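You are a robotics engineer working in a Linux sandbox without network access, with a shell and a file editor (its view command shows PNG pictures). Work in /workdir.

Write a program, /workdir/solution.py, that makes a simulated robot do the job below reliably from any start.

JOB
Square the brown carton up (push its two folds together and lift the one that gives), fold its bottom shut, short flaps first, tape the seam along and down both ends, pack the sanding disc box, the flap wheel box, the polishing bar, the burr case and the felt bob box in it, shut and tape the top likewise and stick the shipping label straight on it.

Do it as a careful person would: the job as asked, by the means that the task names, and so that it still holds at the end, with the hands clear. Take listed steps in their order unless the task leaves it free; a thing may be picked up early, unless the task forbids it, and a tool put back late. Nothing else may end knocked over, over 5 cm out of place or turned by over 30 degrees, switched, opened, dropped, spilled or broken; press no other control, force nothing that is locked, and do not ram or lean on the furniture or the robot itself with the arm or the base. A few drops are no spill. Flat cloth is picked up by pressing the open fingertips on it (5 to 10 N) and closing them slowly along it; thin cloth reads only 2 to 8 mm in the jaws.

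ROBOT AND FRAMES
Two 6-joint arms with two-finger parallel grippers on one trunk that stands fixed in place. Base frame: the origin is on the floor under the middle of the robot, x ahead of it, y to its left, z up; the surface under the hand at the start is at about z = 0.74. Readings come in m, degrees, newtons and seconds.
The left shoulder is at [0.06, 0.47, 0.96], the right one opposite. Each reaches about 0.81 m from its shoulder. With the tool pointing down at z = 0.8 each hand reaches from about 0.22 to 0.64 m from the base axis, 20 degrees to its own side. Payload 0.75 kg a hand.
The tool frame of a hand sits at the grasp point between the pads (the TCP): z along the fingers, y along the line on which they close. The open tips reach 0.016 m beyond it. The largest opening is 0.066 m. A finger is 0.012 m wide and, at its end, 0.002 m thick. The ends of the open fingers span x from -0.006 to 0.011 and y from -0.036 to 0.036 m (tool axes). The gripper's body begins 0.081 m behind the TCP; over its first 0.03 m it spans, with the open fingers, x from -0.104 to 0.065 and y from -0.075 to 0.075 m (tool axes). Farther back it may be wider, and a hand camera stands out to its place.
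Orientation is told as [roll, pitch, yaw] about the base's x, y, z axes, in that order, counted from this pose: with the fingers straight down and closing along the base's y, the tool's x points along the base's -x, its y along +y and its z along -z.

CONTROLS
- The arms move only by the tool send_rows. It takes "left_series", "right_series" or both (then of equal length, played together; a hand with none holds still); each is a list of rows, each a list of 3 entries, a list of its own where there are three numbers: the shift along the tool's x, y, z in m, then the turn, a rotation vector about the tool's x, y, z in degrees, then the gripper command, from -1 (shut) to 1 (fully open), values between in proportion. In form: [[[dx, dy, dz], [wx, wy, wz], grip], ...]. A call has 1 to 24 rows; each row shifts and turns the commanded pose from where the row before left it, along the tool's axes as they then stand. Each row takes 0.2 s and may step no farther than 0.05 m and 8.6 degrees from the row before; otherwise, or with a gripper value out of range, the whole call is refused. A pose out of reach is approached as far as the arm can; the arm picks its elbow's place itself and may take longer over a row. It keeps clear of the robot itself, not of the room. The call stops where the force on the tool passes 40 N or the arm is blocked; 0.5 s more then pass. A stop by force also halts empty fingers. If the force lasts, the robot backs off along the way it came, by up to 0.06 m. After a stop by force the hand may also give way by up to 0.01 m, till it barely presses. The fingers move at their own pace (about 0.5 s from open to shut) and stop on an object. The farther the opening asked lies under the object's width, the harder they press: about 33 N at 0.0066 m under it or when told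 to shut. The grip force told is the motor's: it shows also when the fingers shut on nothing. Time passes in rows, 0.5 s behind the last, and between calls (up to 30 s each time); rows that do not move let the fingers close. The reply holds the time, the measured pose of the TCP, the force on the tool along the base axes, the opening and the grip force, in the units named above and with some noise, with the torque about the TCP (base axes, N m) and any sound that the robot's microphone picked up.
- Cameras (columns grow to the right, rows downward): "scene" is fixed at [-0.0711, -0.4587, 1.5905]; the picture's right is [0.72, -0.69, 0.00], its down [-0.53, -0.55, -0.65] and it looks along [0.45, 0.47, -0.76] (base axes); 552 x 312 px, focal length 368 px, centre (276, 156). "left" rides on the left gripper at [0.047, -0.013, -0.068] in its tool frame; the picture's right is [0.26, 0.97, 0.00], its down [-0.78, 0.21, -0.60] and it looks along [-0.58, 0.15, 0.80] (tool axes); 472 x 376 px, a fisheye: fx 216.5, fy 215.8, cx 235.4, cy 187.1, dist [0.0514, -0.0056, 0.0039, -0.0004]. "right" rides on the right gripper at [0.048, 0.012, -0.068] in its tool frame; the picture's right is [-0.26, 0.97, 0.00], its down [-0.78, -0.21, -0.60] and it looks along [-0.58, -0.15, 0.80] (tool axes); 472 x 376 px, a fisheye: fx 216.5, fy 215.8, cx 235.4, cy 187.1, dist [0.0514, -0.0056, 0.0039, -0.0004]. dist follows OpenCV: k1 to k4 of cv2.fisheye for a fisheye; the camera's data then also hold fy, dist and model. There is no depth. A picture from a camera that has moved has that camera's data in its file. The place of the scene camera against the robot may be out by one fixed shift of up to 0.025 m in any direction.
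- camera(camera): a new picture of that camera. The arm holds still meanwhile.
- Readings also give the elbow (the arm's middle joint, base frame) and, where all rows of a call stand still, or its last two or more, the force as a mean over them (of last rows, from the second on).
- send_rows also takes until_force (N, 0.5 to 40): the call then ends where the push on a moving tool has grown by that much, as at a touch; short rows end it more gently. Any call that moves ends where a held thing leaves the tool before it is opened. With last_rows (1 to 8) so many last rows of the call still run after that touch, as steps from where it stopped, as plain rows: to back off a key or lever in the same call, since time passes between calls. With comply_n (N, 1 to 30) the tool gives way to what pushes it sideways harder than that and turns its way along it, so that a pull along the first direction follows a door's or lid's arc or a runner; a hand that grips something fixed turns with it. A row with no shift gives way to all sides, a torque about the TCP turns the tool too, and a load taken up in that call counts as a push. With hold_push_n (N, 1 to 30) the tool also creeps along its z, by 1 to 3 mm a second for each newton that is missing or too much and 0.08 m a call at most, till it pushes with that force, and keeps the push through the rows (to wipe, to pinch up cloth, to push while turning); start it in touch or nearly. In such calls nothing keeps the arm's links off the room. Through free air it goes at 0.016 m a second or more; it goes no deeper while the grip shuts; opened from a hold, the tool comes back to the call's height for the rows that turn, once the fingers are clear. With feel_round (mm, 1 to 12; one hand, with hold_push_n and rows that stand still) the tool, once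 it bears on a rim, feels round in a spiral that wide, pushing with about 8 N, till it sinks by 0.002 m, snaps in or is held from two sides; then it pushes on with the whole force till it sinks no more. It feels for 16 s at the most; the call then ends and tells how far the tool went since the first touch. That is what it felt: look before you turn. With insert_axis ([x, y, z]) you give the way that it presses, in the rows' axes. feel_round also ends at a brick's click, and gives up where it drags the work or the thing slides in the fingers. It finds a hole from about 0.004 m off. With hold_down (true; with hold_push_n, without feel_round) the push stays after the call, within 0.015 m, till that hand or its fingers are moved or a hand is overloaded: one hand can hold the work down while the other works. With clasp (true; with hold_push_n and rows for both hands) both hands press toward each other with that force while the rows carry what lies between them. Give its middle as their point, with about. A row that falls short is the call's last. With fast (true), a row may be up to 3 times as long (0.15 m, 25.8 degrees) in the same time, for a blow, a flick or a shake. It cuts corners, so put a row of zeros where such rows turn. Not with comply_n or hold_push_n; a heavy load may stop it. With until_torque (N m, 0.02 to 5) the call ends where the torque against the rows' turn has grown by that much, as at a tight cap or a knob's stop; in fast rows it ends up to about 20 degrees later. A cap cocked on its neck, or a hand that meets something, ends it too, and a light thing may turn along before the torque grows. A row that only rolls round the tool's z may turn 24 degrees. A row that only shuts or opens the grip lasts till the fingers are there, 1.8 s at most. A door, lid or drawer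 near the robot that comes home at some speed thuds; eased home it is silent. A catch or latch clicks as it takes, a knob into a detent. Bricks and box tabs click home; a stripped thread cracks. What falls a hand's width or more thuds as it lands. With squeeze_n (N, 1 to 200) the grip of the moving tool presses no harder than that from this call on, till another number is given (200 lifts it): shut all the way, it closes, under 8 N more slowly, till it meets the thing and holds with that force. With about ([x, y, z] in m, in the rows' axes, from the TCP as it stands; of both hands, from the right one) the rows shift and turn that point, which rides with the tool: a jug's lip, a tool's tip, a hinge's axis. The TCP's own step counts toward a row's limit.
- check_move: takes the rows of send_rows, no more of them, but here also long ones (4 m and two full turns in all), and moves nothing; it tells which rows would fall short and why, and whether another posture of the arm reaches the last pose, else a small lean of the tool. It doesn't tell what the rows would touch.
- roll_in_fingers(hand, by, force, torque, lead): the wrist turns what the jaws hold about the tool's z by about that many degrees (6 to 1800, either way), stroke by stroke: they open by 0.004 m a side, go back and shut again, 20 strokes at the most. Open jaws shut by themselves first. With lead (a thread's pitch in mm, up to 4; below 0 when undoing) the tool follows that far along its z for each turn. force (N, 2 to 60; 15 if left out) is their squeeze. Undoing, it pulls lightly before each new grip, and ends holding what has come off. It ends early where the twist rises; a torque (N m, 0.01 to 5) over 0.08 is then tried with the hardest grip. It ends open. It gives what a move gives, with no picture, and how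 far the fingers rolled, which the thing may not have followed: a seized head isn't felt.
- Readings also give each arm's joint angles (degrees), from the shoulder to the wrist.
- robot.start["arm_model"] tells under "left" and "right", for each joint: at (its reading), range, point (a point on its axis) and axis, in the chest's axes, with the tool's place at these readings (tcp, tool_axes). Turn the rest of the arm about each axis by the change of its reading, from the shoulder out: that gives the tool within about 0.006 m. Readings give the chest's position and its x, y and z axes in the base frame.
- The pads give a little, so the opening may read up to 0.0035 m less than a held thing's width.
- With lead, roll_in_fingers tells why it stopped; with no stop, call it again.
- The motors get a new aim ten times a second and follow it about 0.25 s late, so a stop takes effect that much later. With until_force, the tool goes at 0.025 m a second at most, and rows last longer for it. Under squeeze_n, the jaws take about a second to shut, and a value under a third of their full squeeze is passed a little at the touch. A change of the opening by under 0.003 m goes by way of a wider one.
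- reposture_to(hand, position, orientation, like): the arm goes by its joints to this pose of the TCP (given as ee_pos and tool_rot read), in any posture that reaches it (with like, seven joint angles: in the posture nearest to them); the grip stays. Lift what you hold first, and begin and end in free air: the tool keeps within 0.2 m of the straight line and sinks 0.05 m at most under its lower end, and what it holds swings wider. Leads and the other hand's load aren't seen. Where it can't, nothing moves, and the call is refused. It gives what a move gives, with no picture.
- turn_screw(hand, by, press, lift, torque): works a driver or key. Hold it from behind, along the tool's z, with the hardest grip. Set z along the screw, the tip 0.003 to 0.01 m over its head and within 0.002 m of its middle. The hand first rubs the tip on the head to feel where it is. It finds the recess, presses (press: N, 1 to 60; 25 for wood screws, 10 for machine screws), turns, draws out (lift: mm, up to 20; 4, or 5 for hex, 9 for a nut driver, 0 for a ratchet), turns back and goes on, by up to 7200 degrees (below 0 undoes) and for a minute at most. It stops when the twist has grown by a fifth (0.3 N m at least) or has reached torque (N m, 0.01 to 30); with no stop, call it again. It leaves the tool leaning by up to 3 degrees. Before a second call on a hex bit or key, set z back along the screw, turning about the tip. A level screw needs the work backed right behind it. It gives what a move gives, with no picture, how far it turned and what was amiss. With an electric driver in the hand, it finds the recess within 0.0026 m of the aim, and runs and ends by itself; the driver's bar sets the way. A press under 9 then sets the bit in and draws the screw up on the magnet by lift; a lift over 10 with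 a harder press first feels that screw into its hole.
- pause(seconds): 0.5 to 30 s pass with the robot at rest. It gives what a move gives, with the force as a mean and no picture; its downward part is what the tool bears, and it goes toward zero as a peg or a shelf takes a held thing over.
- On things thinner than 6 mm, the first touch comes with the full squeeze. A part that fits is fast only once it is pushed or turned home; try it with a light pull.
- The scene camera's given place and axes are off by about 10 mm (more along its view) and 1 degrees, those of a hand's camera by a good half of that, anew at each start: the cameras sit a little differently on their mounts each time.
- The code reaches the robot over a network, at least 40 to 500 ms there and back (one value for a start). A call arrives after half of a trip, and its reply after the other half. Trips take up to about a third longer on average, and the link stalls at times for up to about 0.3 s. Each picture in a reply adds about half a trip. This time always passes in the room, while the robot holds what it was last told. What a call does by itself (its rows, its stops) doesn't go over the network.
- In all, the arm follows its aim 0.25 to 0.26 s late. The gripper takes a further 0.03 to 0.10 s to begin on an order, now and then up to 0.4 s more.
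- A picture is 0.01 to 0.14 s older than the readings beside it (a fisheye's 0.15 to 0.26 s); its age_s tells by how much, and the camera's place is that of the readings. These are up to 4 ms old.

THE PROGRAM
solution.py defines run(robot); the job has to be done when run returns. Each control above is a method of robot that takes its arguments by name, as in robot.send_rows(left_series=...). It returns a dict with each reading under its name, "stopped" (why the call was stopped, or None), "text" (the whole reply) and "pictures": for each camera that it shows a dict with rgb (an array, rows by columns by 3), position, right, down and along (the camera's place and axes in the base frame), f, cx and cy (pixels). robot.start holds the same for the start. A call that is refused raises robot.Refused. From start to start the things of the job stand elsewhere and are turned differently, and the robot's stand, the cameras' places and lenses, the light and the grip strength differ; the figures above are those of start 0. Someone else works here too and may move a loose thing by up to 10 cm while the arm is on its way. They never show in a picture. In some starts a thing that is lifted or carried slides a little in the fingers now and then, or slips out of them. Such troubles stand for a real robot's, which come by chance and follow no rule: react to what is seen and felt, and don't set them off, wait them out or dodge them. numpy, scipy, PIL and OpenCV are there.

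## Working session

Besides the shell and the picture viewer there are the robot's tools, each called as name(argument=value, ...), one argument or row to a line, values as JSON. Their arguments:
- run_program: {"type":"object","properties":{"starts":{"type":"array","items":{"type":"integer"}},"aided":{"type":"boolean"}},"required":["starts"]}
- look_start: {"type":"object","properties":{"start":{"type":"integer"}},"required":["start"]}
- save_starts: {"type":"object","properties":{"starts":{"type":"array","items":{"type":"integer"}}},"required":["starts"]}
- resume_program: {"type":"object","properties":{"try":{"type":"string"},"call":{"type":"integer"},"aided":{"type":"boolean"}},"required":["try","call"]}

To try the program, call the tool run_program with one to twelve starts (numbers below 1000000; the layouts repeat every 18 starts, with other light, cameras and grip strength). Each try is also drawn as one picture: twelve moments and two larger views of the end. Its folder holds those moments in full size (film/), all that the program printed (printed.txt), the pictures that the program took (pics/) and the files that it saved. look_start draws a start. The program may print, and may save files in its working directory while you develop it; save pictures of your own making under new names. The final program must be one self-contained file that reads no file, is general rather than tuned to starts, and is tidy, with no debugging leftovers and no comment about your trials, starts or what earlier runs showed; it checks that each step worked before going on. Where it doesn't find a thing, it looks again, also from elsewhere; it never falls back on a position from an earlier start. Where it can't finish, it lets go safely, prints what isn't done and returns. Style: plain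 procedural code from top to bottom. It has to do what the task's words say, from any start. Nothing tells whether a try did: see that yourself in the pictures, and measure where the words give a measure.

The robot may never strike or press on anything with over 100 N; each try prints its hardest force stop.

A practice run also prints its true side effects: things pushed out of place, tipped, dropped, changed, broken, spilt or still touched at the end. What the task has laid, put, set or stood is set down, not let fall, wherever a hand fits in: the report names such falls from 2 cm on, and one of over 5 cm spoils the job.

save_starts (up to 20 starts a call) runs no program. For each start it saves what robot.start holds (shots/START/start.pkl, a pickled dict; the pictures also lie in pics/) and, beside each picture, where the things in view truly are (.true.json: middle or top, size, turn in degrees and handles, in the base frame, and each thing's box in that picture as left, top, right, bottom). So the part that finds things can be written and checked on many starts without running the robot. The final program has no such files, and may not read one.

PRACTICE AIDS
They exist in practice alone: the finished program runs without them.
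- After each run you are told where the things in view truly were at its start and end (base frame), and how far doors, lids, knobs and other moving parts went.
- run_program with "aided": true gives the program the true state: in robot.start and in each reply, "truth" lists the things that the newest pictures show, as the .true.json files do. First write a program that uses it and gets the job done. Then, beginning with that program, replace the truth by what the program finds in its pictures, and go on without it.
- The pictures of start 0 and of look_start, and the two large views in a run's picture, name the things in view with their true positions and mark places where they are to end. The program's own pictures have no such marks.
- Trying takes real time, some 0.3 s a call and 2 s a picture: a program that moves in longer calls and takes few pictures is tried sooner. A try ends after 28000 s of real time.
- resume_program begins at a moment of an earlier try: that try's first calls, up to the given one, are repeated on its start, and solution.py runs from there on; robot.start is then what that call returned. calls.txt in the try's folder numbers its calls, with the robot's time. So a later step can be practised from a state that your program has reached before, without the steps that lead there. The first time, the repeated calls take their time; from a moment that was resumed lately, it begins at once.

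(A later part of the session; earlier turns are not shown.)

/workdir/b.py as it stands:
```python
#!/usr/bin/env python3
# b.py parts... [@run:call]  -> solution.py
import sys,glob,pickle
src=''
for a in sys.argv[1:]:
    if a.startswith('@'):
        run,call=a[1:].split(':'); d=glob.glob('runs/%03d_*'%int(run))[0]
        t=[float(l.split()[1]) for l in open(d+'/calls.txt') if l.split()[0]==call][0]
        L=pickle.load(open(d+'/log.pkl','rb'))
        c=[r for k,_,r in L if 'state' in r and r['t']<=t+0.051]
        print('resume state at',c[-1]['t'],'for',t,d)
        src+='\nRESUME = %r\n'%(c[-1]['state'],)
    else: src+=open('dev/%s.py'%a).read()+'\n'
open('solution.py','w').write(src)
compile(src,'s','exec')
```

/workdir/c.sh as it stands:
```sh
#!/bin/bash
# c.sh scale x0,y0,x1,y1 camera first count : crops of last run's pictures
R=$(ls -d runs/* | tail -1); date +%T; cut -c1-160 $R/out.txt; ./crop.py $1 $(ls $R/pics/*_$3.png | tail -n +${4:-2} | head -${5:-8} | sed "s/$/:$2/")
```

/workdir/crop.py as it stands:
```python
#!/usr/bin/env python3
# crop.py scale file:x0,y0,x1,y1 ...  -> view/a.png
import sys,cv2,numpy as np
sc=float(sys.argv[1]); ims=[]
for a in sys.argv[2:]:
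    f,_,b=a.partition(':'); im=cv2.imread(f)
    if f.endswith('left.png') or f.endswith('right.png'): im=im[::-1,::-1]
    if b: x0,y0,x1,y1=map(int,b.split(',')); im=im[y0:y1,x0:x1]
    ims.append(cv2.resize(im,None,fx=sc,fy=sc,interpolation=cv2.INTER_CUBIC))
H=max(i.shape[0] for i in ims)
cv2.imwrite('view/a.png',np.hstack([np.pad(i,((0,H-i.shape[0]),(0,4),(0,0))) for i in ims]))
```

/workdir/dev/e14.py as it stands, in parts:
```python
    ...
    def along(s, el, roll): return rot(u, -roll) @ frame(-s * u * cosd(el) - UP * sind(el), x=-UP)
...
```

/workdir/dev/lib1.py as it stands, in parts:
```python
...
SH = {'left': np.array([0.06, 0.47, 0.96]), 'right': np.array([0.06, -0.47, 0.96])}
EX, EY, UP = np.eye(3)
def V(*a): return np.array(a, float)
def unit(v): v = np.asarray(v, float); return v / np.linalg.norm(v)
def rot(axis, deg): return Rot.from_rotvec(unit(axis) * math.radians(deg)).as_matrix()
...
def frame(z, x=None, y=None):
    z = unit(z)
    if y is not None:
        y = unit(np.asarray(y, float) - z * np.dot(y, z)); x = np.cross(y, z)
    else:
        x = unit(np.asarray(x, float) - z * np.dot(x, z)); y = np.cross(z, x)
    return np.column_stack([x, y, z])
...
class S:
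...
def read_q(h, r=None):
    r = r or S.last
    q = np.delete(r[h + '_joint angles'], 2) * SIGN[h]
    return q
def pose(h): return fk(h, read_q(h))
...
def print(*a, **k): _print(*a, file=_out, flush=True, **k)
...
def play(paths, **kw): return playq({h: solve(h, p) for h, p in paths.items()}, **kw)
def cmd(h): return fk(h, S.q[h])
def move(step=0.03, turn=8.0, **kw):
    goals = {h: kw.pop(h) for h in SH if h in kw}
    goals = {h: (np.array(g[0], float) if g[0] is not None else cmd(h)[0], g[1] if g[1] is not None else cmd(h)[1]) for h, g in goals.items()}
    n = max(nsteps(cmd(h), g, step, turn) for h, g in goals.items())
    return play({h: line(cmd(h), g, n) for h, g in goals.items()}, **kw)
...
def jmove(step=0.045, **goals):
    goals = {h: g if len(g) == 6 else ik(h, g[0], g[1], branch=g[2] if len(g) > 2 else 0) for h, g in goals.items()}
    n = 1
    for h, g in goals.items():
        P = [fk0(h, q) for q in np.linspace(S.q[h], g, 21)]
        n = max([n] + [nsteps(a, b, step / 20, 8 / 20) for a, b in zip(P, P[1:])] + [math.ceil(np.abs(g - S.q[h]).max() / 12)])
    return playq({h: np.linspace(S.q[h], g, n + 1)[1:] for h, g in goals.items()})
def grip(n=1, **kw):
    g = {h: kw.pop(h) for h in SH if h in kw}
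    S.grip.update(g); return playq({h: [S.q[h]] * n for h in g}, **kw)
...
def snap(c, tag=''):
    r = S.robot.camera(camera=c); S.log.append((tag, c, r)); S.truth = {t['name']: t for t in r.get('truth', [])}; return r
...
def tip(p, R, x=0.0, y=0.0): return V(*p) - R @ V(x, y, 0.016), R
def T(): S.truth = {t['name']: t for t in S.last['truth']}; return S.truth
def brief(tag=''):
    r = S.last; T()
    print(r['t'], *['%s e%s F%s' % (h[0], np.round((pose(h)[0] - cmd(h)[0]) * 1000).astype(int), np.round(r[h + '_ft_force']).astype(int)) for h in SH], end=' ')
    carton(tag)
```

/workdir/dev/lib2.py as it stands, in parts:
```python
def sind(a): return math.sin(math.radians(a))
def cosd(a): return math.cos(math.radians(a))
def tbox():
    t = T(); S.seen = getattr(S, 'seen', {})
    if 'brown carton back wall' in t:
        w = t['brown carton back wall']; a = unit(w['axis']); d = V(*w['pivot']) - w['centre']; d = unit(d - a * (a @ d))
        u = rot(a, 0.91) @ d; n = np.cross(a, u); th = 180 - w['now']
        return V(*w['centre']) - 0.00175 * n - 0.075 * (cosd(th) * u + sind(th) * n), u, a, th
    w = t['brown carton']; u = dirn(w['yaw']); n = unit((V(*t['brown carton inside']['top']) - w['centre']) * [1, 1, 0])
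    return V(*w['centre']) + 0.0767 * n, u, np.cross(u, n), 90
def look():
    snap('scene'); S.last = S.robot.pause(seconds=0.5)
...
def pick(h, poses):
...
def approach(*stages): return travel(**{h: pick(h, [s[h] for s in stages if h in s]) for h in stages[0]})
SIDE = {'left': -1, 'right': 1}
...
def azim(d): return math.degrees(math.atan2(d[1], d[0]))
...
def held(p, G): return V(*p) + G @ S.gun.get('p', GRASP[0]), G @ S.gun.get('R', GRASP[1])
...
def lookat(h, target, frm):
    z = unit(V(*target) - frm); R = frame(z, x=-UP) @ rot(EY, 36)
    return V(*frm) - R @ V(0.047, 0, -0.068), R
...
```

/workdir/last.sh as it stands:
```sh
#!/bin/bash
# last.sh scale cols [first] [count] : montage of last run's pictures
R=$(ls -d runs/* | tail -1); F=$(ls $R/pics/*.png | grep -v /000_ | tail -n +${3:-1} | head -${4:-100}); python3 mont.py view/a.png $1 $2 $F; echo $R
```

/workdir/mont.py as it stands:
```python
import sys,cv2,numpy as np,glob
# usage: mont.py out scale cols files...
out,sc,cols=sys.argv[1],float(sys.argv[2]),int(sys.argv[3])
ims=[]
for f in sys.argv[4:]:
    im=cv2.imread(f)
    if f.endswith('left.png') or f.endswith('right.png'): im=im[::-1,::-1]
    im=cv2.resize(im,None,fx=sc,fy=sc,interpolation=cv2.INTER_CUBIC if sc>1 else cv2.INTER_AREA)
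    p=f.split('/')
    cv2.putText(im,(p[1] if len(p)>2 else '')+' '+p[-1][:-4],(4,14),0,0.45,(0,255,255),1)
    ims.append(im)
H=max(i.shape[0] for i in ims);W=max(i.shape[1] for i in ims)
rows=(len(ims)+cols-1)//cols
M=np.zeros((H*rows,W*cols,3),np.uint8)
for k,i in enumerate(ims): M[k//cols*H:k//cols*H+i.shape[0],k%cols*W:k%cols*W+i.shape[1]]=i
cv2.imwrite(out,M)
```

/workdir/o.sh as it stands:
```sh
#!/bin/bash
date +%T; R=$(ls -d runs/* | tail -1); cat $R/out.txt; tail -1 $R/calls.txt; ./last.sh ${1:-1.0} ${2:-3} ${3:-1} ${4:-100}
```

View /workdir/view/a.png

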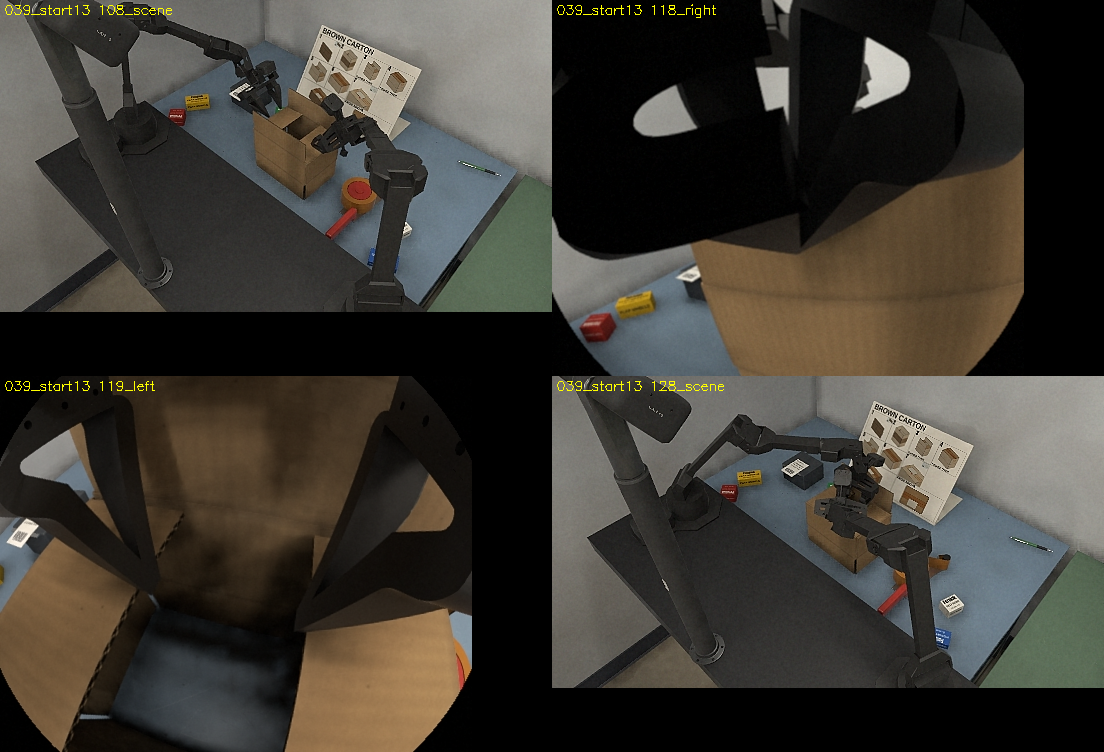

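```bash
cd /workdir
cat > dev/e19.py <<'EOF'
def main():
    look(); c, u, a, th = tbox(); u = unit(u * [1, 1, 0]); v = np.cross(UP, u); print(c, azim(u))
    def flap(s, b, r, off=0.0025): return c + UP * (0.0485 + r * cosd(b) + off * sind(b)) + s * v * (0.075 - r * sind(b) + off * cosd(b))
    def wedge(z, a=0.0): return tip(c + 0.027 * v + a * u + UP * z, frame(-UP, x=-v), 0.0025)
    def near(b): return tip(flap(-1, b, 0.046), frame(v * cosd(48) - UP * sind(48), y=UP), 0.0025, 0.034)
    def far(b): return tip(flap(1, b, 0.056), rot(u, b / 6 - 25) @ frame(u * cosd(40) - UP * sind(40), x=-UP), 0.0085)
    def spread(b): return {h: tip(flap(-s, b, 0.058, -0.003), rot(u, s * (b + 20) * 0.3) @ frame(-s * u * cosd(60) - UP * sind(60), x=-UP), 0.0085) for h, s in SIDE.items()}
    def more(tag): brief(tag); print('      ', *[(S.u[h] - read_q(h)).round(1) for h in SH])
    move(**{h: (cmd(h)[0] + s * u * 0.07 + UP * 0.03, None) for h, s in SIDE.items()})
    S.grip.update(left=-1, right=-1); S.box = c, np.column_stack([u, v, UP]), V(0.114, 0.079, 0.124)
    up = {h: (p + UP * 0.04, R) for h, (p, R) in spread(15).items()}
    approach(up, spread(15), spread(-80)); move(**spread(15))
    for bs in (range(10, -21, -5), range(-25, -51, -5), range(-55, -81, -5)):
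        play({h: [spread(b)[h] for b in bs] for h in SH}, push={h: -4 * (s * v * cosd(bs[-1]) - UP * sind(bs[-1])) for h, s in SIDE.items()}); more(bs[-1])
    snap('scene')
    play({h: [spread(b)[h] for b in range(-70, 16, 10)] for h in SH}, push={h: 0 * u for h in SH}); more('rest'); move(**up)
    look(); c, u, a, th = tbox(); u = unit(u * [1, 1, 0]); v = np.cross(UP, u); print(c, azim(u))
    S.grip.update(left=1, right=1); S.box = c, np.column_stack([u, v, UP]), V(0.114, 0.13, 0.124)
    approach(dict(left=wedge(0.09, -0.16), right=near(-60)), dict(left=wedge(0.075)), dict(left=wedge(0.035), right=near(90)))
    move(left=wedge(0.075)); move(left=wedge(0.034), step=0.006); more('wedge')
    for bs in [range(-55, 1, 5), range(5, 16, 5), range(20, 31, 5), range(35, 46, 5), range(50, 66, 5), range(70, 91, 5)]:
        play({'right': [near(b) for b in bs]}, push={'right': 5 * (v * cosd(bs[-1]) - UP * sind(bs[-1]))}); more(bs[-1])
    move(right=near(90), push={'right': -7 * UP}); snap('scene')
    move(left=wedge(0.08), step=0.02); move(left=wedge(0.15, -0.1), step=0.02); more('out'); S.grip['left'] = -1
    jmove(left=pick('left', [(far(-60)[0] + UP * 0.03 - 0.13 * u, far(-60)[1]), far(-60), far(90)])); move(left=far(-60))
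    for bs in [range(-55, 1, 5), range(5, 16, 5), range(20, 31, 5), range(35, 61, 5), range(65, 91, 5)]:
        play({'left': [far(b) for b in bs], 'right': [near(90)] * len(bs)}, push={'left': -5 * (v * cosd(bs[-1]) + UP * sind(bs[-1])), 'right': 4 * v * cosd(bs[-1]) - 7 * UP}); more(bs[-1])
    snap('scene')
EOF
./b.py lib1 lib2 e19 @17:79 && ./dry.py 17:79 | grep -v '^       '
```

```text
resume state at 182.5 for 183.8 runs/017_start13
[0.3633 0.0302 0.864 ] -91.17256527973089
pick left [-22.   1. 118. 125. -57. -76.] [-41.  35.  51. -28.  81.  52.] [-43.  33.  51. -29.  43.  52.] [-41.  35.  71. -15.  81.  66.]
pick right [  33.    6.  110. -128.  -49.   93.] [ 63.  21.  74.   2.  56. -29.] [ 61.  21.  74.   2.  49. -37.] [ 63.  26.  83.  31.  57. -29.]
travel 1 8 0
[0.3633 0.0302 0.864 ] -91.17256527973089
pick left [-41.  35.  51. -28.  81.  52.] [-40.  16.  86.   1.  77. -35.] [-53.  16.  44.   1.  77. -48.] [-40.  44.  86.   1.  92. -35.]
pick right [ 63.  21.  74.   2.  56. -29.] [ 88.  36.  73. 133. -76.  13.] [ 79.  36.  71. 132. -76.   7.] [ 88.  39.  73. 133. -69.  13.]
travel 2 65 0
pick left [-46.  24.  63.   1.  92. -41.] [-17.  40.  62. -56.  90.  68.] [-39.  26.  38. -60.  48.  54.] [-17.  56.  94. -56.  90.  89.]
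 time 69.9
```

```bash
cd /workdir && sed -i 's/sind(48), y=UP), 0.0025, 0.034)/sind(48), y=-UP), 0.0025, -0.034)/' dev/e19.py && ./b.py lib1 lib2 e19 @17:79 && ./dry.py 17:79 | grep -v '^       ' | tail -4
```

```text
resume state at 182.5 for 183.8 runs/017_start13
pick right [ 63.  21.  74.   2.  56. -29.] [ 88.  37.  71. -46.  77.  13.] [ 79.  37.  69. -48.  70.   7.] [ 88.  40.  71. -46.  77.  13.]
travel 2 17 0
pick left [-46.  24.  63.   1.  92. -41.] [-17.  40.  62. -56.  90.  68.] [-39.  26.  38. -60.  48.  54.] [-17.  56.  94. -56.  90.  89.]
 time 64.0
```

resume_program(
  try="017_start13",
  call=79,
  aided=true,
)

```text
start 13: the program ran to its end; ended at 234 s after 27 calls; force stops 0; side effects: to carton front bottom is still touched; picture: runs/040_start13/film.png
truly, at the start (base frame, m): brown carton middle [0.345, 0.15, 0.742], turned -90.0 degrees; sanding disc box middle [0.244, 0.519, 0.759], turned 133.0 degrees; brown carton inside top [0.303, 0.15, 0.818], turned -90.0 degrees; flap wheel box middle [0.354, 0.532, 0.758], turned -36.0 degrees; polishing bar middle [0.556, 0.234, 0.753], turned 130.0 degrees; burr case middle [0.271, -0.387, 0.751], turned 114.0 degrees; felt bob box middle [0.384, -0.366, 0.757], turned -19.0 degrees; shipping label middle [0.473, 0.395, 0.815], turned -90.0 degrees; brown carton back wall middle [0.345, 0.0, 0.751], turned to 178.0 degrees (shut 90.0, open 0.0); brown carton back top flap middle [0.431, 0.0, 0.751], turned to 0.0 degrees (shut 90.0, open 0.0); brown carton back bottom flap middle [0.259, 0.0, 0.751], turned to 0.0 degrees (shut 90.0, open 0.0); brown carton front top flap middle [0.431, 0.15, 0.742], turned to 0.0 degrees (shut 90.0, open 0.0); brown carton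 left wall middle [0.345, 0.185, 0.748], turned to 2.0 degrees (shut 90.0, open 0.0); brown carton front bottom flap middle [0.259, 0.15, 0.742], turned to 0.0 degrees (shut 90.0, open 0.0); brown carton left top flap middle [0.428, 0.185, 0.748], turned to 0.0 degrees (shut 90.0, open 0.0); red tape gun middle [0.363, -0.215, 0.769], turned 0.0 degrees
truly, at the end (base frame, m): brown carton middle [0.309, 0.031, 0.864], turned -94.0 degrees; sanding disc box middle [0.244, 0.519, 0.759], turned 133.0 degrees; brown carton inside top [0.386, 0.026, 0.906], turned -94.0 degrees; flap wheel box middle [0.354, 0.532, 0.758], turned -36.0 degrees; polishing bar middle [0.556, 0.234, 0.753], turned 130.0 degrees; burr case middle [0.271, -0.387, 0.751], turned 114.0 degrees; felt bob box middle [0.384, -0.366, 0.757], turned -19.0 degrees; shipping label middle [0.473, 0.395, 0.815], turned -90.0 degrees; brown carton front bottom flap middle [0.273, 0.034, 0.923], turned to -72.7 degrees (shut 90.0, open 0.0); brown carton front top flap middle [0.307, 0.031, 0.778], turned to -3.1 degrees (shut 90.0, open 0.0); brown carton left bottom flap middle [0.389, 0.097, 0.914], turned to 81.2 degrees (shut 90.0, open 0.0); brown carton right bottom flap middle [0.382, -0.051, 0.914], turned to 80.7 degrees (shut 90.0, open 0.0); brown carton left wall middle [0.393, 0.134, 0.864], turned to 87.4 degrees (shut 90.0, open 0.0); brown carton right wall middle [0.378, -0.089, 0.864], turned to 87.4 degrees (shut 90.0, open 0.0); brown carton back bottom flap middle [0.485, 0.013, 0.943], turned to -37.1 degrees (shut 90.0, open 0.0); brown carton back wall middle [0.462, 0.014, 0.864], turned to 92.6 degrees (shut 90.0, open 0.0)
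truly, parts that move: brown carton back wall turns from 90 (shut) to 0 (open) degrees: 178 at the start, 84.9 to 178 on the way, 92.6 at the end; brown carton back top flap turns from 90 (shut) to 0 (open) degrees: 0 at the start, -0.4 to 2.1 on the way, 2.1 at the end; brown carton back bottom flap turns from 90 (shut) to 0 (open) degrees: 0 at the start, -75 to 0 on the way, -37.1 at the end; brown carton front top flap turns from 90 (shut) to 0 (open) degrees: 0 at the start, -3.1 to 1.3 on the way, -3.1 at the end; brown carton left wall turns from 90 (shut) to 0 (open) degrees: 2 at the start, 2 to 95.1 on the way, 87.4 at the end; brown carton front bottom flap turns from 90 (shut) to 0 (open) degrees: 0 at the start, -82.1 to 0 on the way, -72.7 at the end; brown carton left top flap turns from 90 (shut) to 0 (open) degrees: 0 at the start, 0 to 0 on the way, -0 at the end; brown carton left bottom flap turns from 90 (shut) to 0 (open) degrees: 81.3 at the start, 80.9 to 106.1 on the way, 81.2 at the end
```

```bash
cd /workdir && ./c.sh 2 200,40,420,220 scene 2 4 | grep -v '^       ' | sed 's/lw=90//;s/rw=90//'
```

```text
00:47:06
[0.3633 0.0302 0.864 ] -91.17256527973089
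198.9 l e[-1 -2 -4] F[ 2 -6  6] r e[ 0  1 -3] F[6 4 4] -20 bbf=-21 fbf=-19 lbf=81 lw=94 rbf=81 rw=94 [([0.285, 0.032, 0.864], -97.0, 90)]
201.0 l e[-5 -2  2] F[ 2 -7  5] r e[ 2 -1 -5] F[4 1 6] -50 bbf=-43 btf=2 fbf=-49 lbf=81 lw=95 rbf=81 rw=95 [([0.288, 0.03, 0.864], -96.0, 90)]
203.0 l e[-4 -3  3] F[ 4 -7  5] r e[ 1 -1 -6] F[2 1 5] -80 bbf=-75 fbf=-82 lbf=81 lw=95 rbf=81 rw=95 [([0.286, 0.028, 0.864], -96.0, 90)]
206.1 l e[ 3  1 -7] F[ 3 -3  2] r e[-3 -1 -3] F[3 4 1] rest bbf=-37 fbf=-42 lbf=81 lw=94 rbf=81 rw=94 [([0.286, 0.032, 0.864], -96.0, 90)]
[0.3633 0.0302 0.864 ] -95.89131482398159
218.0 l e[ 2  1 -5] F[ 4 -4  3] r e[ 1 -1  1] F[ 1 -5  3] wedge bbf=-37 fbf=-56 lbf=104 lw=91 rbf=89 rw=91 [([0.284, 0.033, 0.864], -96.0, 90)]
221.2 l e[ 1  0 -7] F[ 3 -3  3] r e[10 -4  0] F[ 0  1 -2] 0 bbf=-37 fbf=-42 lbf=105 lw=91 rbf=89 rw=91 [([0.284, 0.033, 0.864], -96.0, 90)]
222.6 l e[ 1  1 -8] F[ 3 -2  3] r e[10 -3  5] F[-1  1  0] 15 bbf=-37 fbf=-42 lbf=105 lw=91 rbf=89 rw=91 [([0.284, 0.033, 0.864], -96.0, 90)]
224.0 l e[ 1  1 -8] F[ 2 -2  3] r e[ 9 -5 -7] F[0 0 2] 30 bbf=-37 fbf=-42 lbf=105 lw=91 rbf=90 rw=91 [([0.284, 0.033, 0.864], -96.0, 90)]
225.4 l e[ 1  1 -8] F[ 3 -2  2] r e[  6  -5 -11] F[0 0 2] 45 bbf=-37 fbf=-42 lbf=105 lw=91 rbf=90 rw=91 [([0.284, 0.033, 0.864], -96.0, 90)]
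227.1 l e[ 2  1 -8] F[2 0 2] r e[ -1  -1 -10] F[-4  0  6] 65 bbf=-37 btf=2 fbf=-48 ftf=-2 lbf=106 lw=89 rbf=88 rw=89 [([0.291, 0.033, 0.864], -95.0, 90)]
229.0 l e[ 3  2 -8] F[0 2 1] r e[ -7  -1 -11] F[-4  1  6] 90 bbf=-37 btf=2 fbf=-66 ftf=-3 lbf=106 lw=87 rbf=86 rw=87 [([0.305, 0.032, 0.864], -94.0, 90)]
234.0 l e[2 0 0] F[ 6 -6  2] r e[ -6  -3 -19] F[-1  1  6] out bbf=-37 fbf=-73 ftf=-3 lbf=81 lw=87 rbf=81 rw=87 [([0.309, 0.031, 0.864], -94.0, 90)]
Traceback (most recent call last):
  File "solution.py", line 141, in run
    try: main()
  File "solution.py", line 311, in main
    jmove(left=pick('left', [(far(-60)[0] + UP * 0.03 - 0.13 * u, far(-60)[1]), far(-60), far(90)])); move(left=far(-60))
  File "solution.py", line 179, in pick
    if best is None: raise RuntimeError(errs)
RuntimeError: ['out of reach left [0.4977 0.0231 0.9521]', 'out of reach left [0.4977 0.0231 0.9521]']
```

View /workdir/view/a.png

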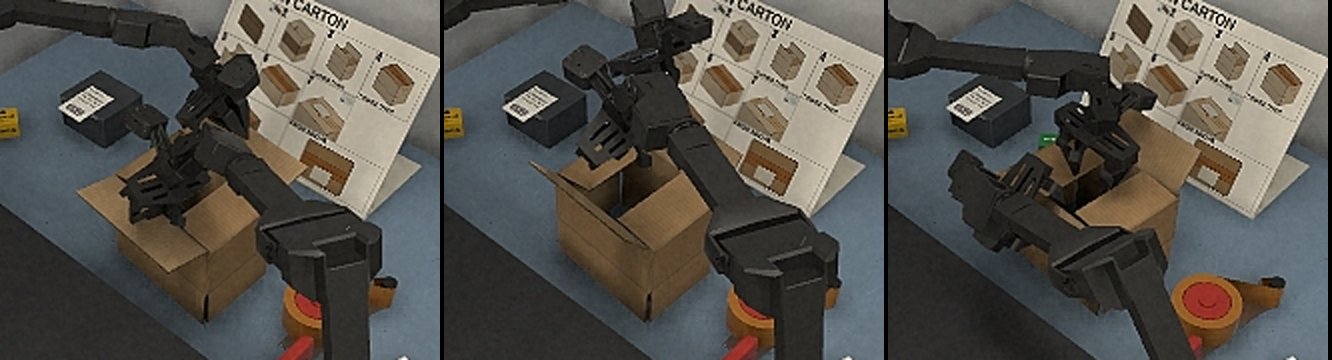

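```bash
cd /workdir
cat dev/e7.py; python3 mont.py view/a.png 1.0 3 $(ls runs/004_start13/pics/*_left.png | sed -n 2,4p); grep -h -o '"name": "[^"]*"' shots/*/pics/*.true.json | sort | uniq -c | grep -v carton; python3 - <<'EOF'
import json
for s in (2,5):
  for k in ('scene','left'):
    for t in json.load(open(f'/workdir/shots/{s}/pics/000_{k}.true.json'))['things']:
        if 'label' in t['name'] or 'feeder' in t['name']: print(s,t)
EOF
```

```text
def main():
    snap('scene')
    def free():
        shift('right', [0, -0.01, 0.03], step=0.01); brief('lifted')
        shift('right', [0, -0.01, 0.02], step=0.005); brief('lifted')
        shift('right', [0, -0.01, 0.03], step=0.005); brief('lifted')
        S.last = S.robot.pause(seconds=3); brief()
    S.last = S.robot.pause(seconds=20); brief()
    free()
    snap('scene')
     54 "name": "burr case"
      3 "name": "depth sleeve"
     54 "name": "felt bob box"
     54 "name": "flap wheel box"
     36 "name": "label feeder"
     54 "name": "polishing bar"
     30 "name": "red tape gun"
     54 "name": "sanding disc box"
     54 "name": "shipping label"
2 {'name': 'shipping label', 'centre': [0.623, 0.345, 0.815], 'size': [0.06, 0.09, 0.0], 'yaw': -90.0, 'tilt': 0, 'foot_top_z': [0.814, 0.816], 'box': [224, 69, 249, 82]}
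2 {'name': 'label feeder', 'centre': [0.661, 0.345, 0.777], 'size': [0.12, 0.118, 0.075], 'yaw': -90.0, 'tilt': 0, 'foot_top_z': [0.74, 0.815], 'box': [227, 63, 263, 97]}
2 {'name': 'shipping label', 'centre': [0.623, 0.345, 0.815], 'size': [0.06, 0.09, 0.0], 'yaw': -90.0, 'tilt': 0, 'foot_top_z': [0.814, 0.816], 'box': [213, 196, 255, 233]}
2 {'name': 'label feeder', 'centre': [0.661, 0.345, 0.777], 'size': [0.12, 0.118, 0.075], 'yaw': -90.0, 'tilt': 0, 'foot_top_z': [0.74, 0.815], 'box': [196, 183, 266, 248]}
5 {'name': 'shipping label', 'centre': [0.479, 0.358, 0.815], 'size': [0.06, 0.09, 0.0], 'yaw': -105.0, 'tilt': 0, 'foot_top_z': [0.814, 0.816], 'box': [287, 75, 310, 87]}
5 {'name': 'label feeder', 'centre': [0.516, 0.348, 0.777], 'size': [0.12, 0.118, 0.075], 'yaw': -105.0, 'tilt': 0, 'foot_top_z': [0.74, 0.815], 'box': [292, 72, 323, 106]}
5 {'name': 'shipping label', 'centre': [0.479, 0.358, 0.815], 'size': [0.06, 0.09, 0.0], 'yaw': -105.0, 'tilt': 0, 'foot_top_z': [0.814, 0.816], 'box': [148, 139, 189, 199]}
5 {'name': 'label feeder', 'centre': [0.516, 0.348, 0.777], 'size': [0.12, 0.118, 0.075], 'yaw': -105.0, 'tilt': 0, 'foot_top_z': [0.74, 0.815], 'box': [126, 130, 201, 223]}
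```

View /workdir/view/a.png

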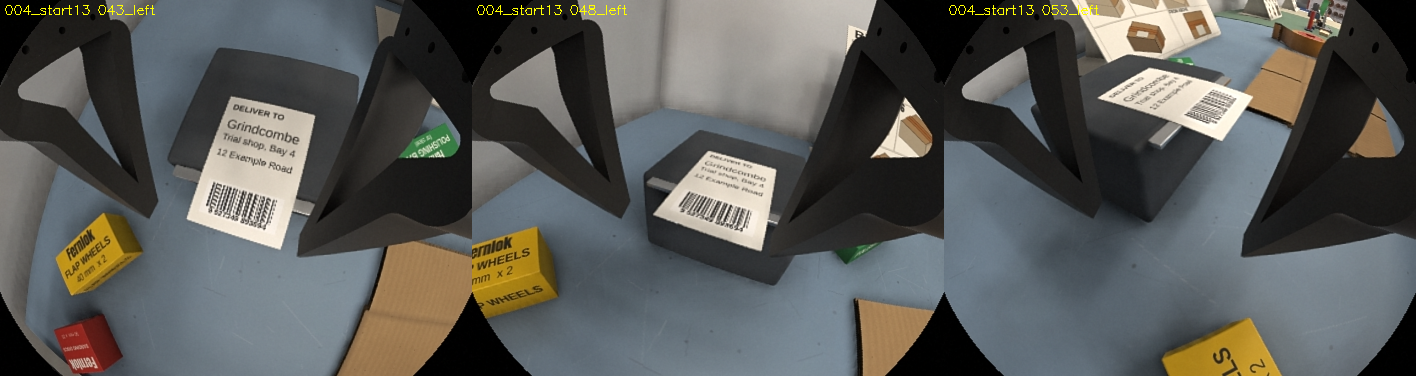

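```bash
cd /workdir && cat > dev/e20.py <<'EOF'
def lab(tag):
    t = T().get('shipping label'); r = S.last
    print(r['t'], tag, t and (t['centre'], t['yaw'], t['tilt'], t['foot_top_z'], t['size']), 'tip', pose('left')[0] + 0.016 * pose('left')[1][:, 2], r['left_grip_width'], r['left_ft_force'], r['left_ft_torque'])
def main():
    look(); c, u, a, th = tbox(); u = unit(u * [1, 1, 0]); v = np.cross(UP, u); print(c, azim(u))
    S.box = c, np.column_stack([u, v, UP]), V(0.114, 0.079, 0.052)
    e = V(0.428, 0.395, 0.815); d = EX
    def pinch(p, d, el): return tip(p, frame(d * cosd(el) - UP * sind(el), y=UP), 0.0025)
    S.grip['left'] = -0.2
    approach(dict(left=pinch(e - 0.03 * d, d, 20)), dict(left=pinch(e + UP * 0.15, d, 20)), dict(left=pinch(c - 0.031 * u + 0.04 * v + UP * 0.055, u, 25)))
    roller = V(0.514, -0.2655, 0.770); G = np.eye(3); S.gun = {}
    move(right=(V(0.3, -0.1, 1.15), None)); move(right=held(roller + UP * 0.22 + EX * 0.05, G))
    move(right=held(roller + UP * 0.15 + EX * 0.06, G), step=0.01); grip(right=-1, n=2, squeeze_n=12)
    play({'right': [held(roller + UP * 0.192 * sind(k) + EX * 0.192 * (1 - cosd(k)), G) for k in range(45, -1, -3)]}); print(T().get('red tape gun'))
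    S.load['right'] = np.zeros(4); S.at['right'] = np.zeros(3)
    grip(right=1, n=3, squeeze_n=200); move(right=held(roller + UP * 0.2, G)); look(); print(T().get('red tape gun'))
    snap('left'); move(left=pinch(e + 0.014 * d, d, 20), step=0.008); lab('in'); snap('left')
    grip(left=-1, n=3); lab('shut'); snap('left')
    move(left=pinch(e + 0.0 * d + UP * 0.01, d, 20), step=0.004); lab('pull')
    move(left=pinch(e - 0.02 * d + UP * 0.03, d, 20), step=0.005); lab('pull'); snap('scene')
    move(left=pinch(e - 0.05 * d + UP * 0.08, d, 20), step=0.01); lab('pull'); snap('left')
    move(left=pinch(e - 0.05 * d + UP * 0.2, d, 20)); move(left=pinch(c - 0.031 * u + 0.04 * v + UP * 0.14, u, 25)); lab('over')
    jmove(right=pick('right', [lookat('right', c + UP * 0.08, c - 0.16 * v + UP * 0.12 + 0.02 * u)])); snap('right'); snap('scene')
    for z in (0.11, 0.09, 0.075, 0.06):
        move(left=pinch(c - 0.031 * u + 0.04 * v + UP * z, u, 25), step=0.005); lab(z); snap('right')
EOF
./b.py lib1 lib2 e20 @38:173 && ./dry.py 38:173 | cut -c1-150 | grep -v -e pull -e name
```

```text
resume state at 374.7 for 375.0 runs/038_start13
[ 0.3501 -0.0152  0.864 ] -30.32190954851699
pick left [-50.  33.  71.   8.  32. 107.] [-32.  32. 160. 151.  78. -92.] [-73. -15. 119. 109.  35. -92.] [-27.  32. 161. 151.  78. -39.]
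travel 2 3 0
26.9 in ([0.473, 0.395, 0.815], -90.0, 0, [0.814, 0.816], [0.06, 0.09, 0.0]) tip [0.442  0.3925 0.815 ] 0.0656 [-5.2, 5.9, -0.7] [-0.1, -0.04, 0.0]
28.4 shut ([0.473, 0.395, 0.815], -90.0, 0, [0.814, 0.816], [0.06, 0.09, 0.0]) tip [0.442  0.3925 0.815 ] 0.0656 [-5.2, 5.9, -0.7] [-0.1, -0.04, 0.0]
39.5 over ([0.473, 0.395, 0.815], -90.0, 0, [0.814, 0.816], [0.06, 0.09, 0.0]) tip [0.3423 0.0328 1.004 ] 0.0656 [-5.2, 5.9, -0.7] [-0.1, -0.04, 0.0]
pick right [  43.    3.  105.   -3.   74. -135.] [ 53.   3. 115.  19.  26. -29.] [ 53.   3. 115.  19.  26. -29.] [ 53.   3. 115.  19.  26. -29.]
45.7 0.11 ([0.473, 0.395, 0.815], -90.0, 0, [0.814, 0.816], [0.06, 0.09, 0.0]) tip [0.3423 0.0328 0.974 ] 0.0656 [-5.2, 5.9, -0.7] [-0.1, -0.04, 0.0]
47.6 0.09 ([0.473, 0.395, 0.815], -90.0, 0, [0.814, 0.816], [0.06, 0.09, 0.0]) tip [0.3423 0.0328 0.954 ] 0.0656 [-5.2, 5.9, -0.7] [-0.1, -0.04, 0.0]
49.1 0.075 ([0.473, 0.395, 0.815], -90.0, 0, [0.814, 0.816], [0.06, 0.09, 0.0]) tip [0.3423 0.0328 0.939 ] 0.0656 [-5.2, 5.9, -0.7] [-0.1, -0.04, 0.0]
50.8 0.06 ([0.473, 0.395, 0.815], -90.0, 0, [0.814, 0.816], [0.06, 0.09, 0.0]) tip [0.3423 0.0328 0.924 ] 0.0656 [-5.2, 5.9, -0.7] [-0.1, -0.04, 0.0]
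 time 50.8
```

resume_program(
  try="038_start13",
  call=173,
  aided=true,
)

```text
start 13: the program ran to its end; ended at 432 s after 35 calls; force stops 0; side effects: to label is still touched; picture: runs/041_start13/film.png
truly, at the start (base frame, m): brown carton middle [0.345, 0.15, 0.742], turned -90.0 degrees; sanding disc box middle [0.244, 0.519, 0.759], turned 133.0 degrees; brown carton inside top [0.303, 0.15, 0.818], turned -90.0 degrees; flap wheel box middle [0.354, 0.532, 0.758], turned -36.0 degrees; polishing bar middle [0.556, 0.234, 0.753], turned 130.0 degrees; burr case middle [0.271, -0.387, 0.751], turned 114.0 degrees; felt bob box middle [0.384, -0.366, 0.757], turned -19.0 degrees; shipping label middle [0.473, 0.395, 0.815], turned -90.0 degrees; brown carton back wall middle [0.345, 0.0, 0.751], turned to 178.0 degrees (shut 90.0, open 0.0); brown carton back top flap middle [0.431, 0.0, 0.751], turned to 0.0 degrees (shut 90.0, open 0.0); brown carton back bottom flap middle [0.259, 0.0, 0.751], turned to 0.0 degrees (shut 90.0, open 0.0); brown carton front top flap middle [0.431, 0.15, 0.742], turned to 0.0 degrees (shut 90.0, open 0.0); brown carton left wall middle [0.345, 0.185, 0.748], turned to 2.0 degrees (shut 90.0, open 0.0); brown carton front bottom flap middle [0.259, 0.15, 0.742], turned to 0.0 degrees (shut 90.0, open 0.0); brown carton left top flap middle [0.428, 0.185, 0.748], turned to 0.0 degrees (shut 90.0, open 0.0); red tape gun middle [0.363, -0.215, 0.769], turned 0.0 degrees
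truly, at the end (base frame, m): brown carton middle [0.311, -0.082, 0.864], turned -31.0 degrees; sanding disc box middle [0.244, 0.519, 0.759], turned 133.0 degrees; brown carton inside top [0.35, -0.016, 0.906], turned -31.0 degrees; flap wheel box middle [0.354, 0.532, 0.758], turned -36.0 degrees; polishing bar middle [0.556, 0.234, 0.753], turned 130.0 degrees; burr case middle [0.271, -0.387, 0.751], turned 114.0 degrees; shipping label middle [0.371, 0.017, 0.921], turned -120.0 degrees; brown carton back bottom flap middle [0.37, 0.018, 0.912], turned to 90.3 degrees (shut 90.0, open 0.0); brown carton front bottom flap middle [0.33, -0.049, 0.912], turned to 90.2 degrees (shut 90.0, open 0.0); brown carton left wall middle [0.254, 0.041, 0.864], turned to 89.9 degrees (shut 90.0, open 0.0); brown carton left top flap middle [0.254, 0.041, 0.782], turned to -0.0 degrees (shut 90.0, open 0.0); brown carton right wall middle [0.446, -0.072, 0.864], turned to 89.9 degrees (shut 90.0, open 0.0); brown carton front top flap middle [0.311, -0.081, 0.778], turned to 0.7 degrees (shut 90.0, open 0.0); red tape gun middle [0.375, -0.211, 0.769], turned 0.0 degrees; leaflet middle [0.739, 0.075, 0.873], turned -90.0 degrees; label feeder middle [0.511, 0.395, 0.777], turned -90.0 degrees
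truly, parts that move: brown carton back wall turns from 90 (shut) to 0 (open) degrees: 178 at the start, 90.1 to 178 on the way, 90.1 at the end; brown carton back top flap turns from 90 (shut) to 0 (open) degrees: 0 at the start, 0 to 0.3 on the way, 0.3 at the end; brown carton back bottom flap turns from 90 (shut) to 0 (open) degrees: 0 at the start, 0 to 90.3 on the way, 90.3 at the end; brown carton front top flap turns from 90 (shut) to 0 (open) degrees: 0 at the start, 0 to 0.7 on the way, 0.7 at the end; brown carton left wall turns from 90 (shut) to 0 (open) degrees: 2 at the start, 2 to 89.9 on the way, 89.9 at the end; brown carton front bottom flap turns from 90 (shut) to 0 (open) degrees: 0 at the start, 0 to 90.3 on the way, 90.2 at the end; brown carton left top flap turns from 90 (shut) to 0 (open) degrees: 0 at the start, 0 to 0 on the way, -0 at the end; brown carton left bottom flap turns from 90 (shut) to 0 (open) degrees: 90 at the start, 90 to 90.1 on the way, 90 at the end
```

```bash
cd /workdir && ./o.sh 0.8 4 2 12 | cut -c1-220
```

```text
00:52:33
[ 0.3501 -0.0152  0.864 ] -30.32190954851699
{'name': 'red tape gun', 'centre': [0.376, -0.21, 0.773], 'size': [0.307, 0.125, 0.058], 'yaw': 0.0, 'tilt': 1, 'foot_top_z': [0.74, 0.806], 'handles': [[0.283, -0.227, 0.775]]}
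{'name': 'red tape gun', 'centre': [0.375, -0.211, 0.769], 'size': [0.307, 0.125, 0.058], 'yaw': 0.0, 'tilt': 0, 'foot_top_z': [0.74, 0.798], 'handles': [[0.281, -0.228, 0.769]]}
404.6 in ([0.473, 0.395, 0.815], -90.0, 0, [0.814, 0.816], [0.06, 0.09, 0.0]) tip [0.4408 0.3935 0.8124] 0.0266 [-3.7, 0.9, -4.5] [0.01, -0.12, 0.0]
406.7 shut ([0.476, 0.394, 0.819], -90.0, 0, [0.815, 0.824], [0.06, 0.09, 0.0]) tip [0.4456 0.3925 0.8232] 0.0006 [-11.6, 2.2, 9.9] [0.06, -0.24, 0.15]
408.9 pull ([0.458, 0.394, 0.82], -90.0, 5, [0.814, 0.825], [0.06, 0.09, 0.0]) tip [0.4277 0.3921 0.8244] 0.0002 [2.9, 0.0, -5.6] [0.04, 0.04, -0.03]
410.9 pull ([0.437, 0.394, 0.83], -90.0, 20, [0.815, 0.845], [0.06, 0.09, 0.0]) tip [0.408  0.3931 0.8443] 0.0002 [1.8, -0.2, -5.7] [0.01, -0.12, -0.05]
413.4 pull ([0.404, 0.393, 0.876], -90.0, 28, [0.856, 0.896], [0.06, 0.09, 0.0]) tip [0.3772 0.3916 0.894 ] 0.0002 [2.4, -1.9, -5.8] [0.0, -0.16, -0.01]
418.7 over ([0.367, 0.021, 0.987], -120.0, 32, [0.964, 1.01], [0.06, 0.09, 0.0]) tip [0.3404 0.0335 1.004 ] 0.0002 [-1.4, 5.3, -1.3] [0.05, -0.09, 0.12]
425.5 0.11 ([0.368, 0.021, 0.955], -120.0, 33, [0.932, 0.978], [0.06, 0.09, 0.0]) tip [0.342  0.0337 0.9722] 0.0002 [0.6, 0.4, 1.4] [-0.01, 0.04, -0.1]
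427.8 0.09 ([0.368, 0.02, 0.936], -120.0, 32, [0.914, 0.959], [0.06, 0.09, 0.0]) tip [0.3413 0.033  0.9527] 0.0002 [1.2, -1.9, 1.2] [-0.03, 0.1, -0.03]
429.6 0.075 ([0.371, 0.017, 0.929], -120.0, 19, [0.914, 0.944], [0.06, 0.09, 0.0]) tip [0.342  0.0326 0.9381] 0.0002 [0.6, -1.0, 1.8] [0.03, 0.16, -0.07]
431.7 0.06 ([0.371, 0.017, 0.921], -120.0, 0, [0.914, 0.929], [0.06, 0.09, 0.0]) tip [0.3411 0.0328 0.9225] 0.0002 [0.8, -1.2, 2.7] [0.01, 0.11, -0.05]
208 432.0 s camera
runs/041_start13
```

View /workdir/view/a.png

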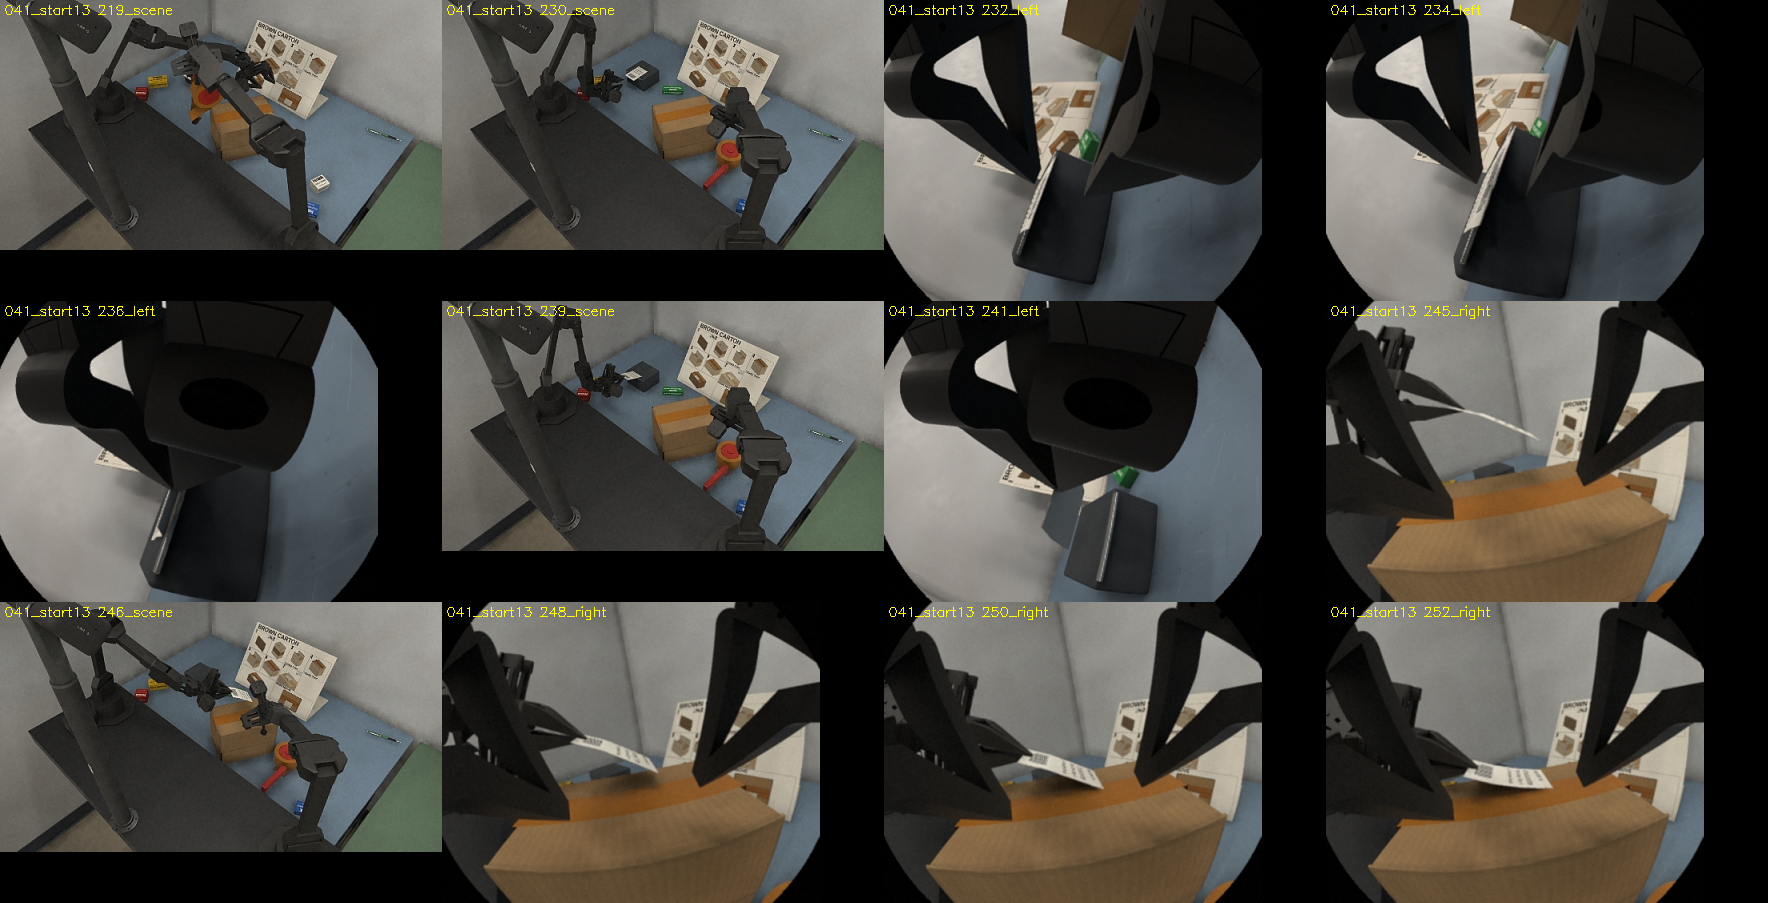

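```bash
cd /workdir
cat > dev/e21.py <<'EOF'
def lab(tag):
    t = T().get('shipping label'); r = S.last
    print(r['t'], tag, t and (t['centre'], t['yaw'], t['tilt'], t['foot_top_z']), np.round((pose('right')[0] - cmd('right')[0]) * 1000), r['right_ft_force'], (S.u['right'] - read_q('right')).round(1), tbox()[0])
def main():
    look(); c, u, a, th = tbox(); u = unit(u * [1, 1, 0]); v = np.cross(UP, u); print(c, azim(u))
    def pinch(a, z, el): return tip(c + a * u + 0.04 * v + UP * z, frame(u * cosd(el) - UP * sind(el), y=UP), 0.0025)
    def press(a, z): return tip(c + a * u + 0.04 * v + UP * z, frame(-u * cosd(65) - UP * sind(65), x=-UP), 0.0085)
    S.grip['right'] = -0.2
    jmove(right=pick('right', [press(0.025, 0.1)])); move(right=press(0.025, 0.052), step=0.007); move(right=press(0.025, 0.05), push={'right': -5 * UP}); lab('pressed')
    move(right=press(0.0, 0.05), step=0.005); lab('wiped')
    S.grip['left'] = -0.7; move(left=pinch(-0.031, 0.063, 25), step=0.001); lab('open')
    move(left=pinch(-0.06, 0.063, 25), step=0.004); lab('back'); S.grip['left'] = 1
    move(left=pinch(-0.12, 0.13, 35)); lab('away'); snap('left')
    move(right=press(-0.04, 0.05), step=0.005); lab('wiped'); snap('left')
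    move(right=press(0.04, 0.05), step=0.005); lab('wiped')
    move(right=press(0.04, 0.12), push={'right': 0 * u}); lab('up'); snap('left'); S.grip['right'] = 1
    move(right=press(0.05, 0.16)); snap('right')
EOF
./b.py lib1 lib2 e21 @41:208 && ./dry.py 41:208 | cut -c1-150 | tail -3
```

```text
resume state at 431.7 for 432.0 runs/041_start13
RuntimeError: ['out of reach right [0.3912 0.0059 0.9821]', 'out of reach right [0.3912 0.0059 0.9821]']

 time 0.5
```

```bash
cd /workdir && sed -i 's/frame(-u \* cosd(65) - UP \* sind(65), x=-UP)/frame(unit(v - 0.3 * u) * cosd(55) - UP * sind(55), x=-UP)/; s/S.grip\[.right.\] = -0.2/S.grip["right"] = -1/' dev/e21.py && ./b.py lib1 lib2 e21 @41:208 && ./dry.py 41:208 | cut -c1-150 | tail -2
```

```text
resume state at 431.7 for 432.0 runs/041_start13
21.9 up ([0.371, 0.017, 0.921], -120.0, 0, [0.914, 0.929]) [0. 0. 0.] [1.0, 1.8, 0.4] [-0.2 -1.5 -0.7 -0.1  0.2  0.1] [ 0.35  -0.016  0.864]
 time 23.2
```

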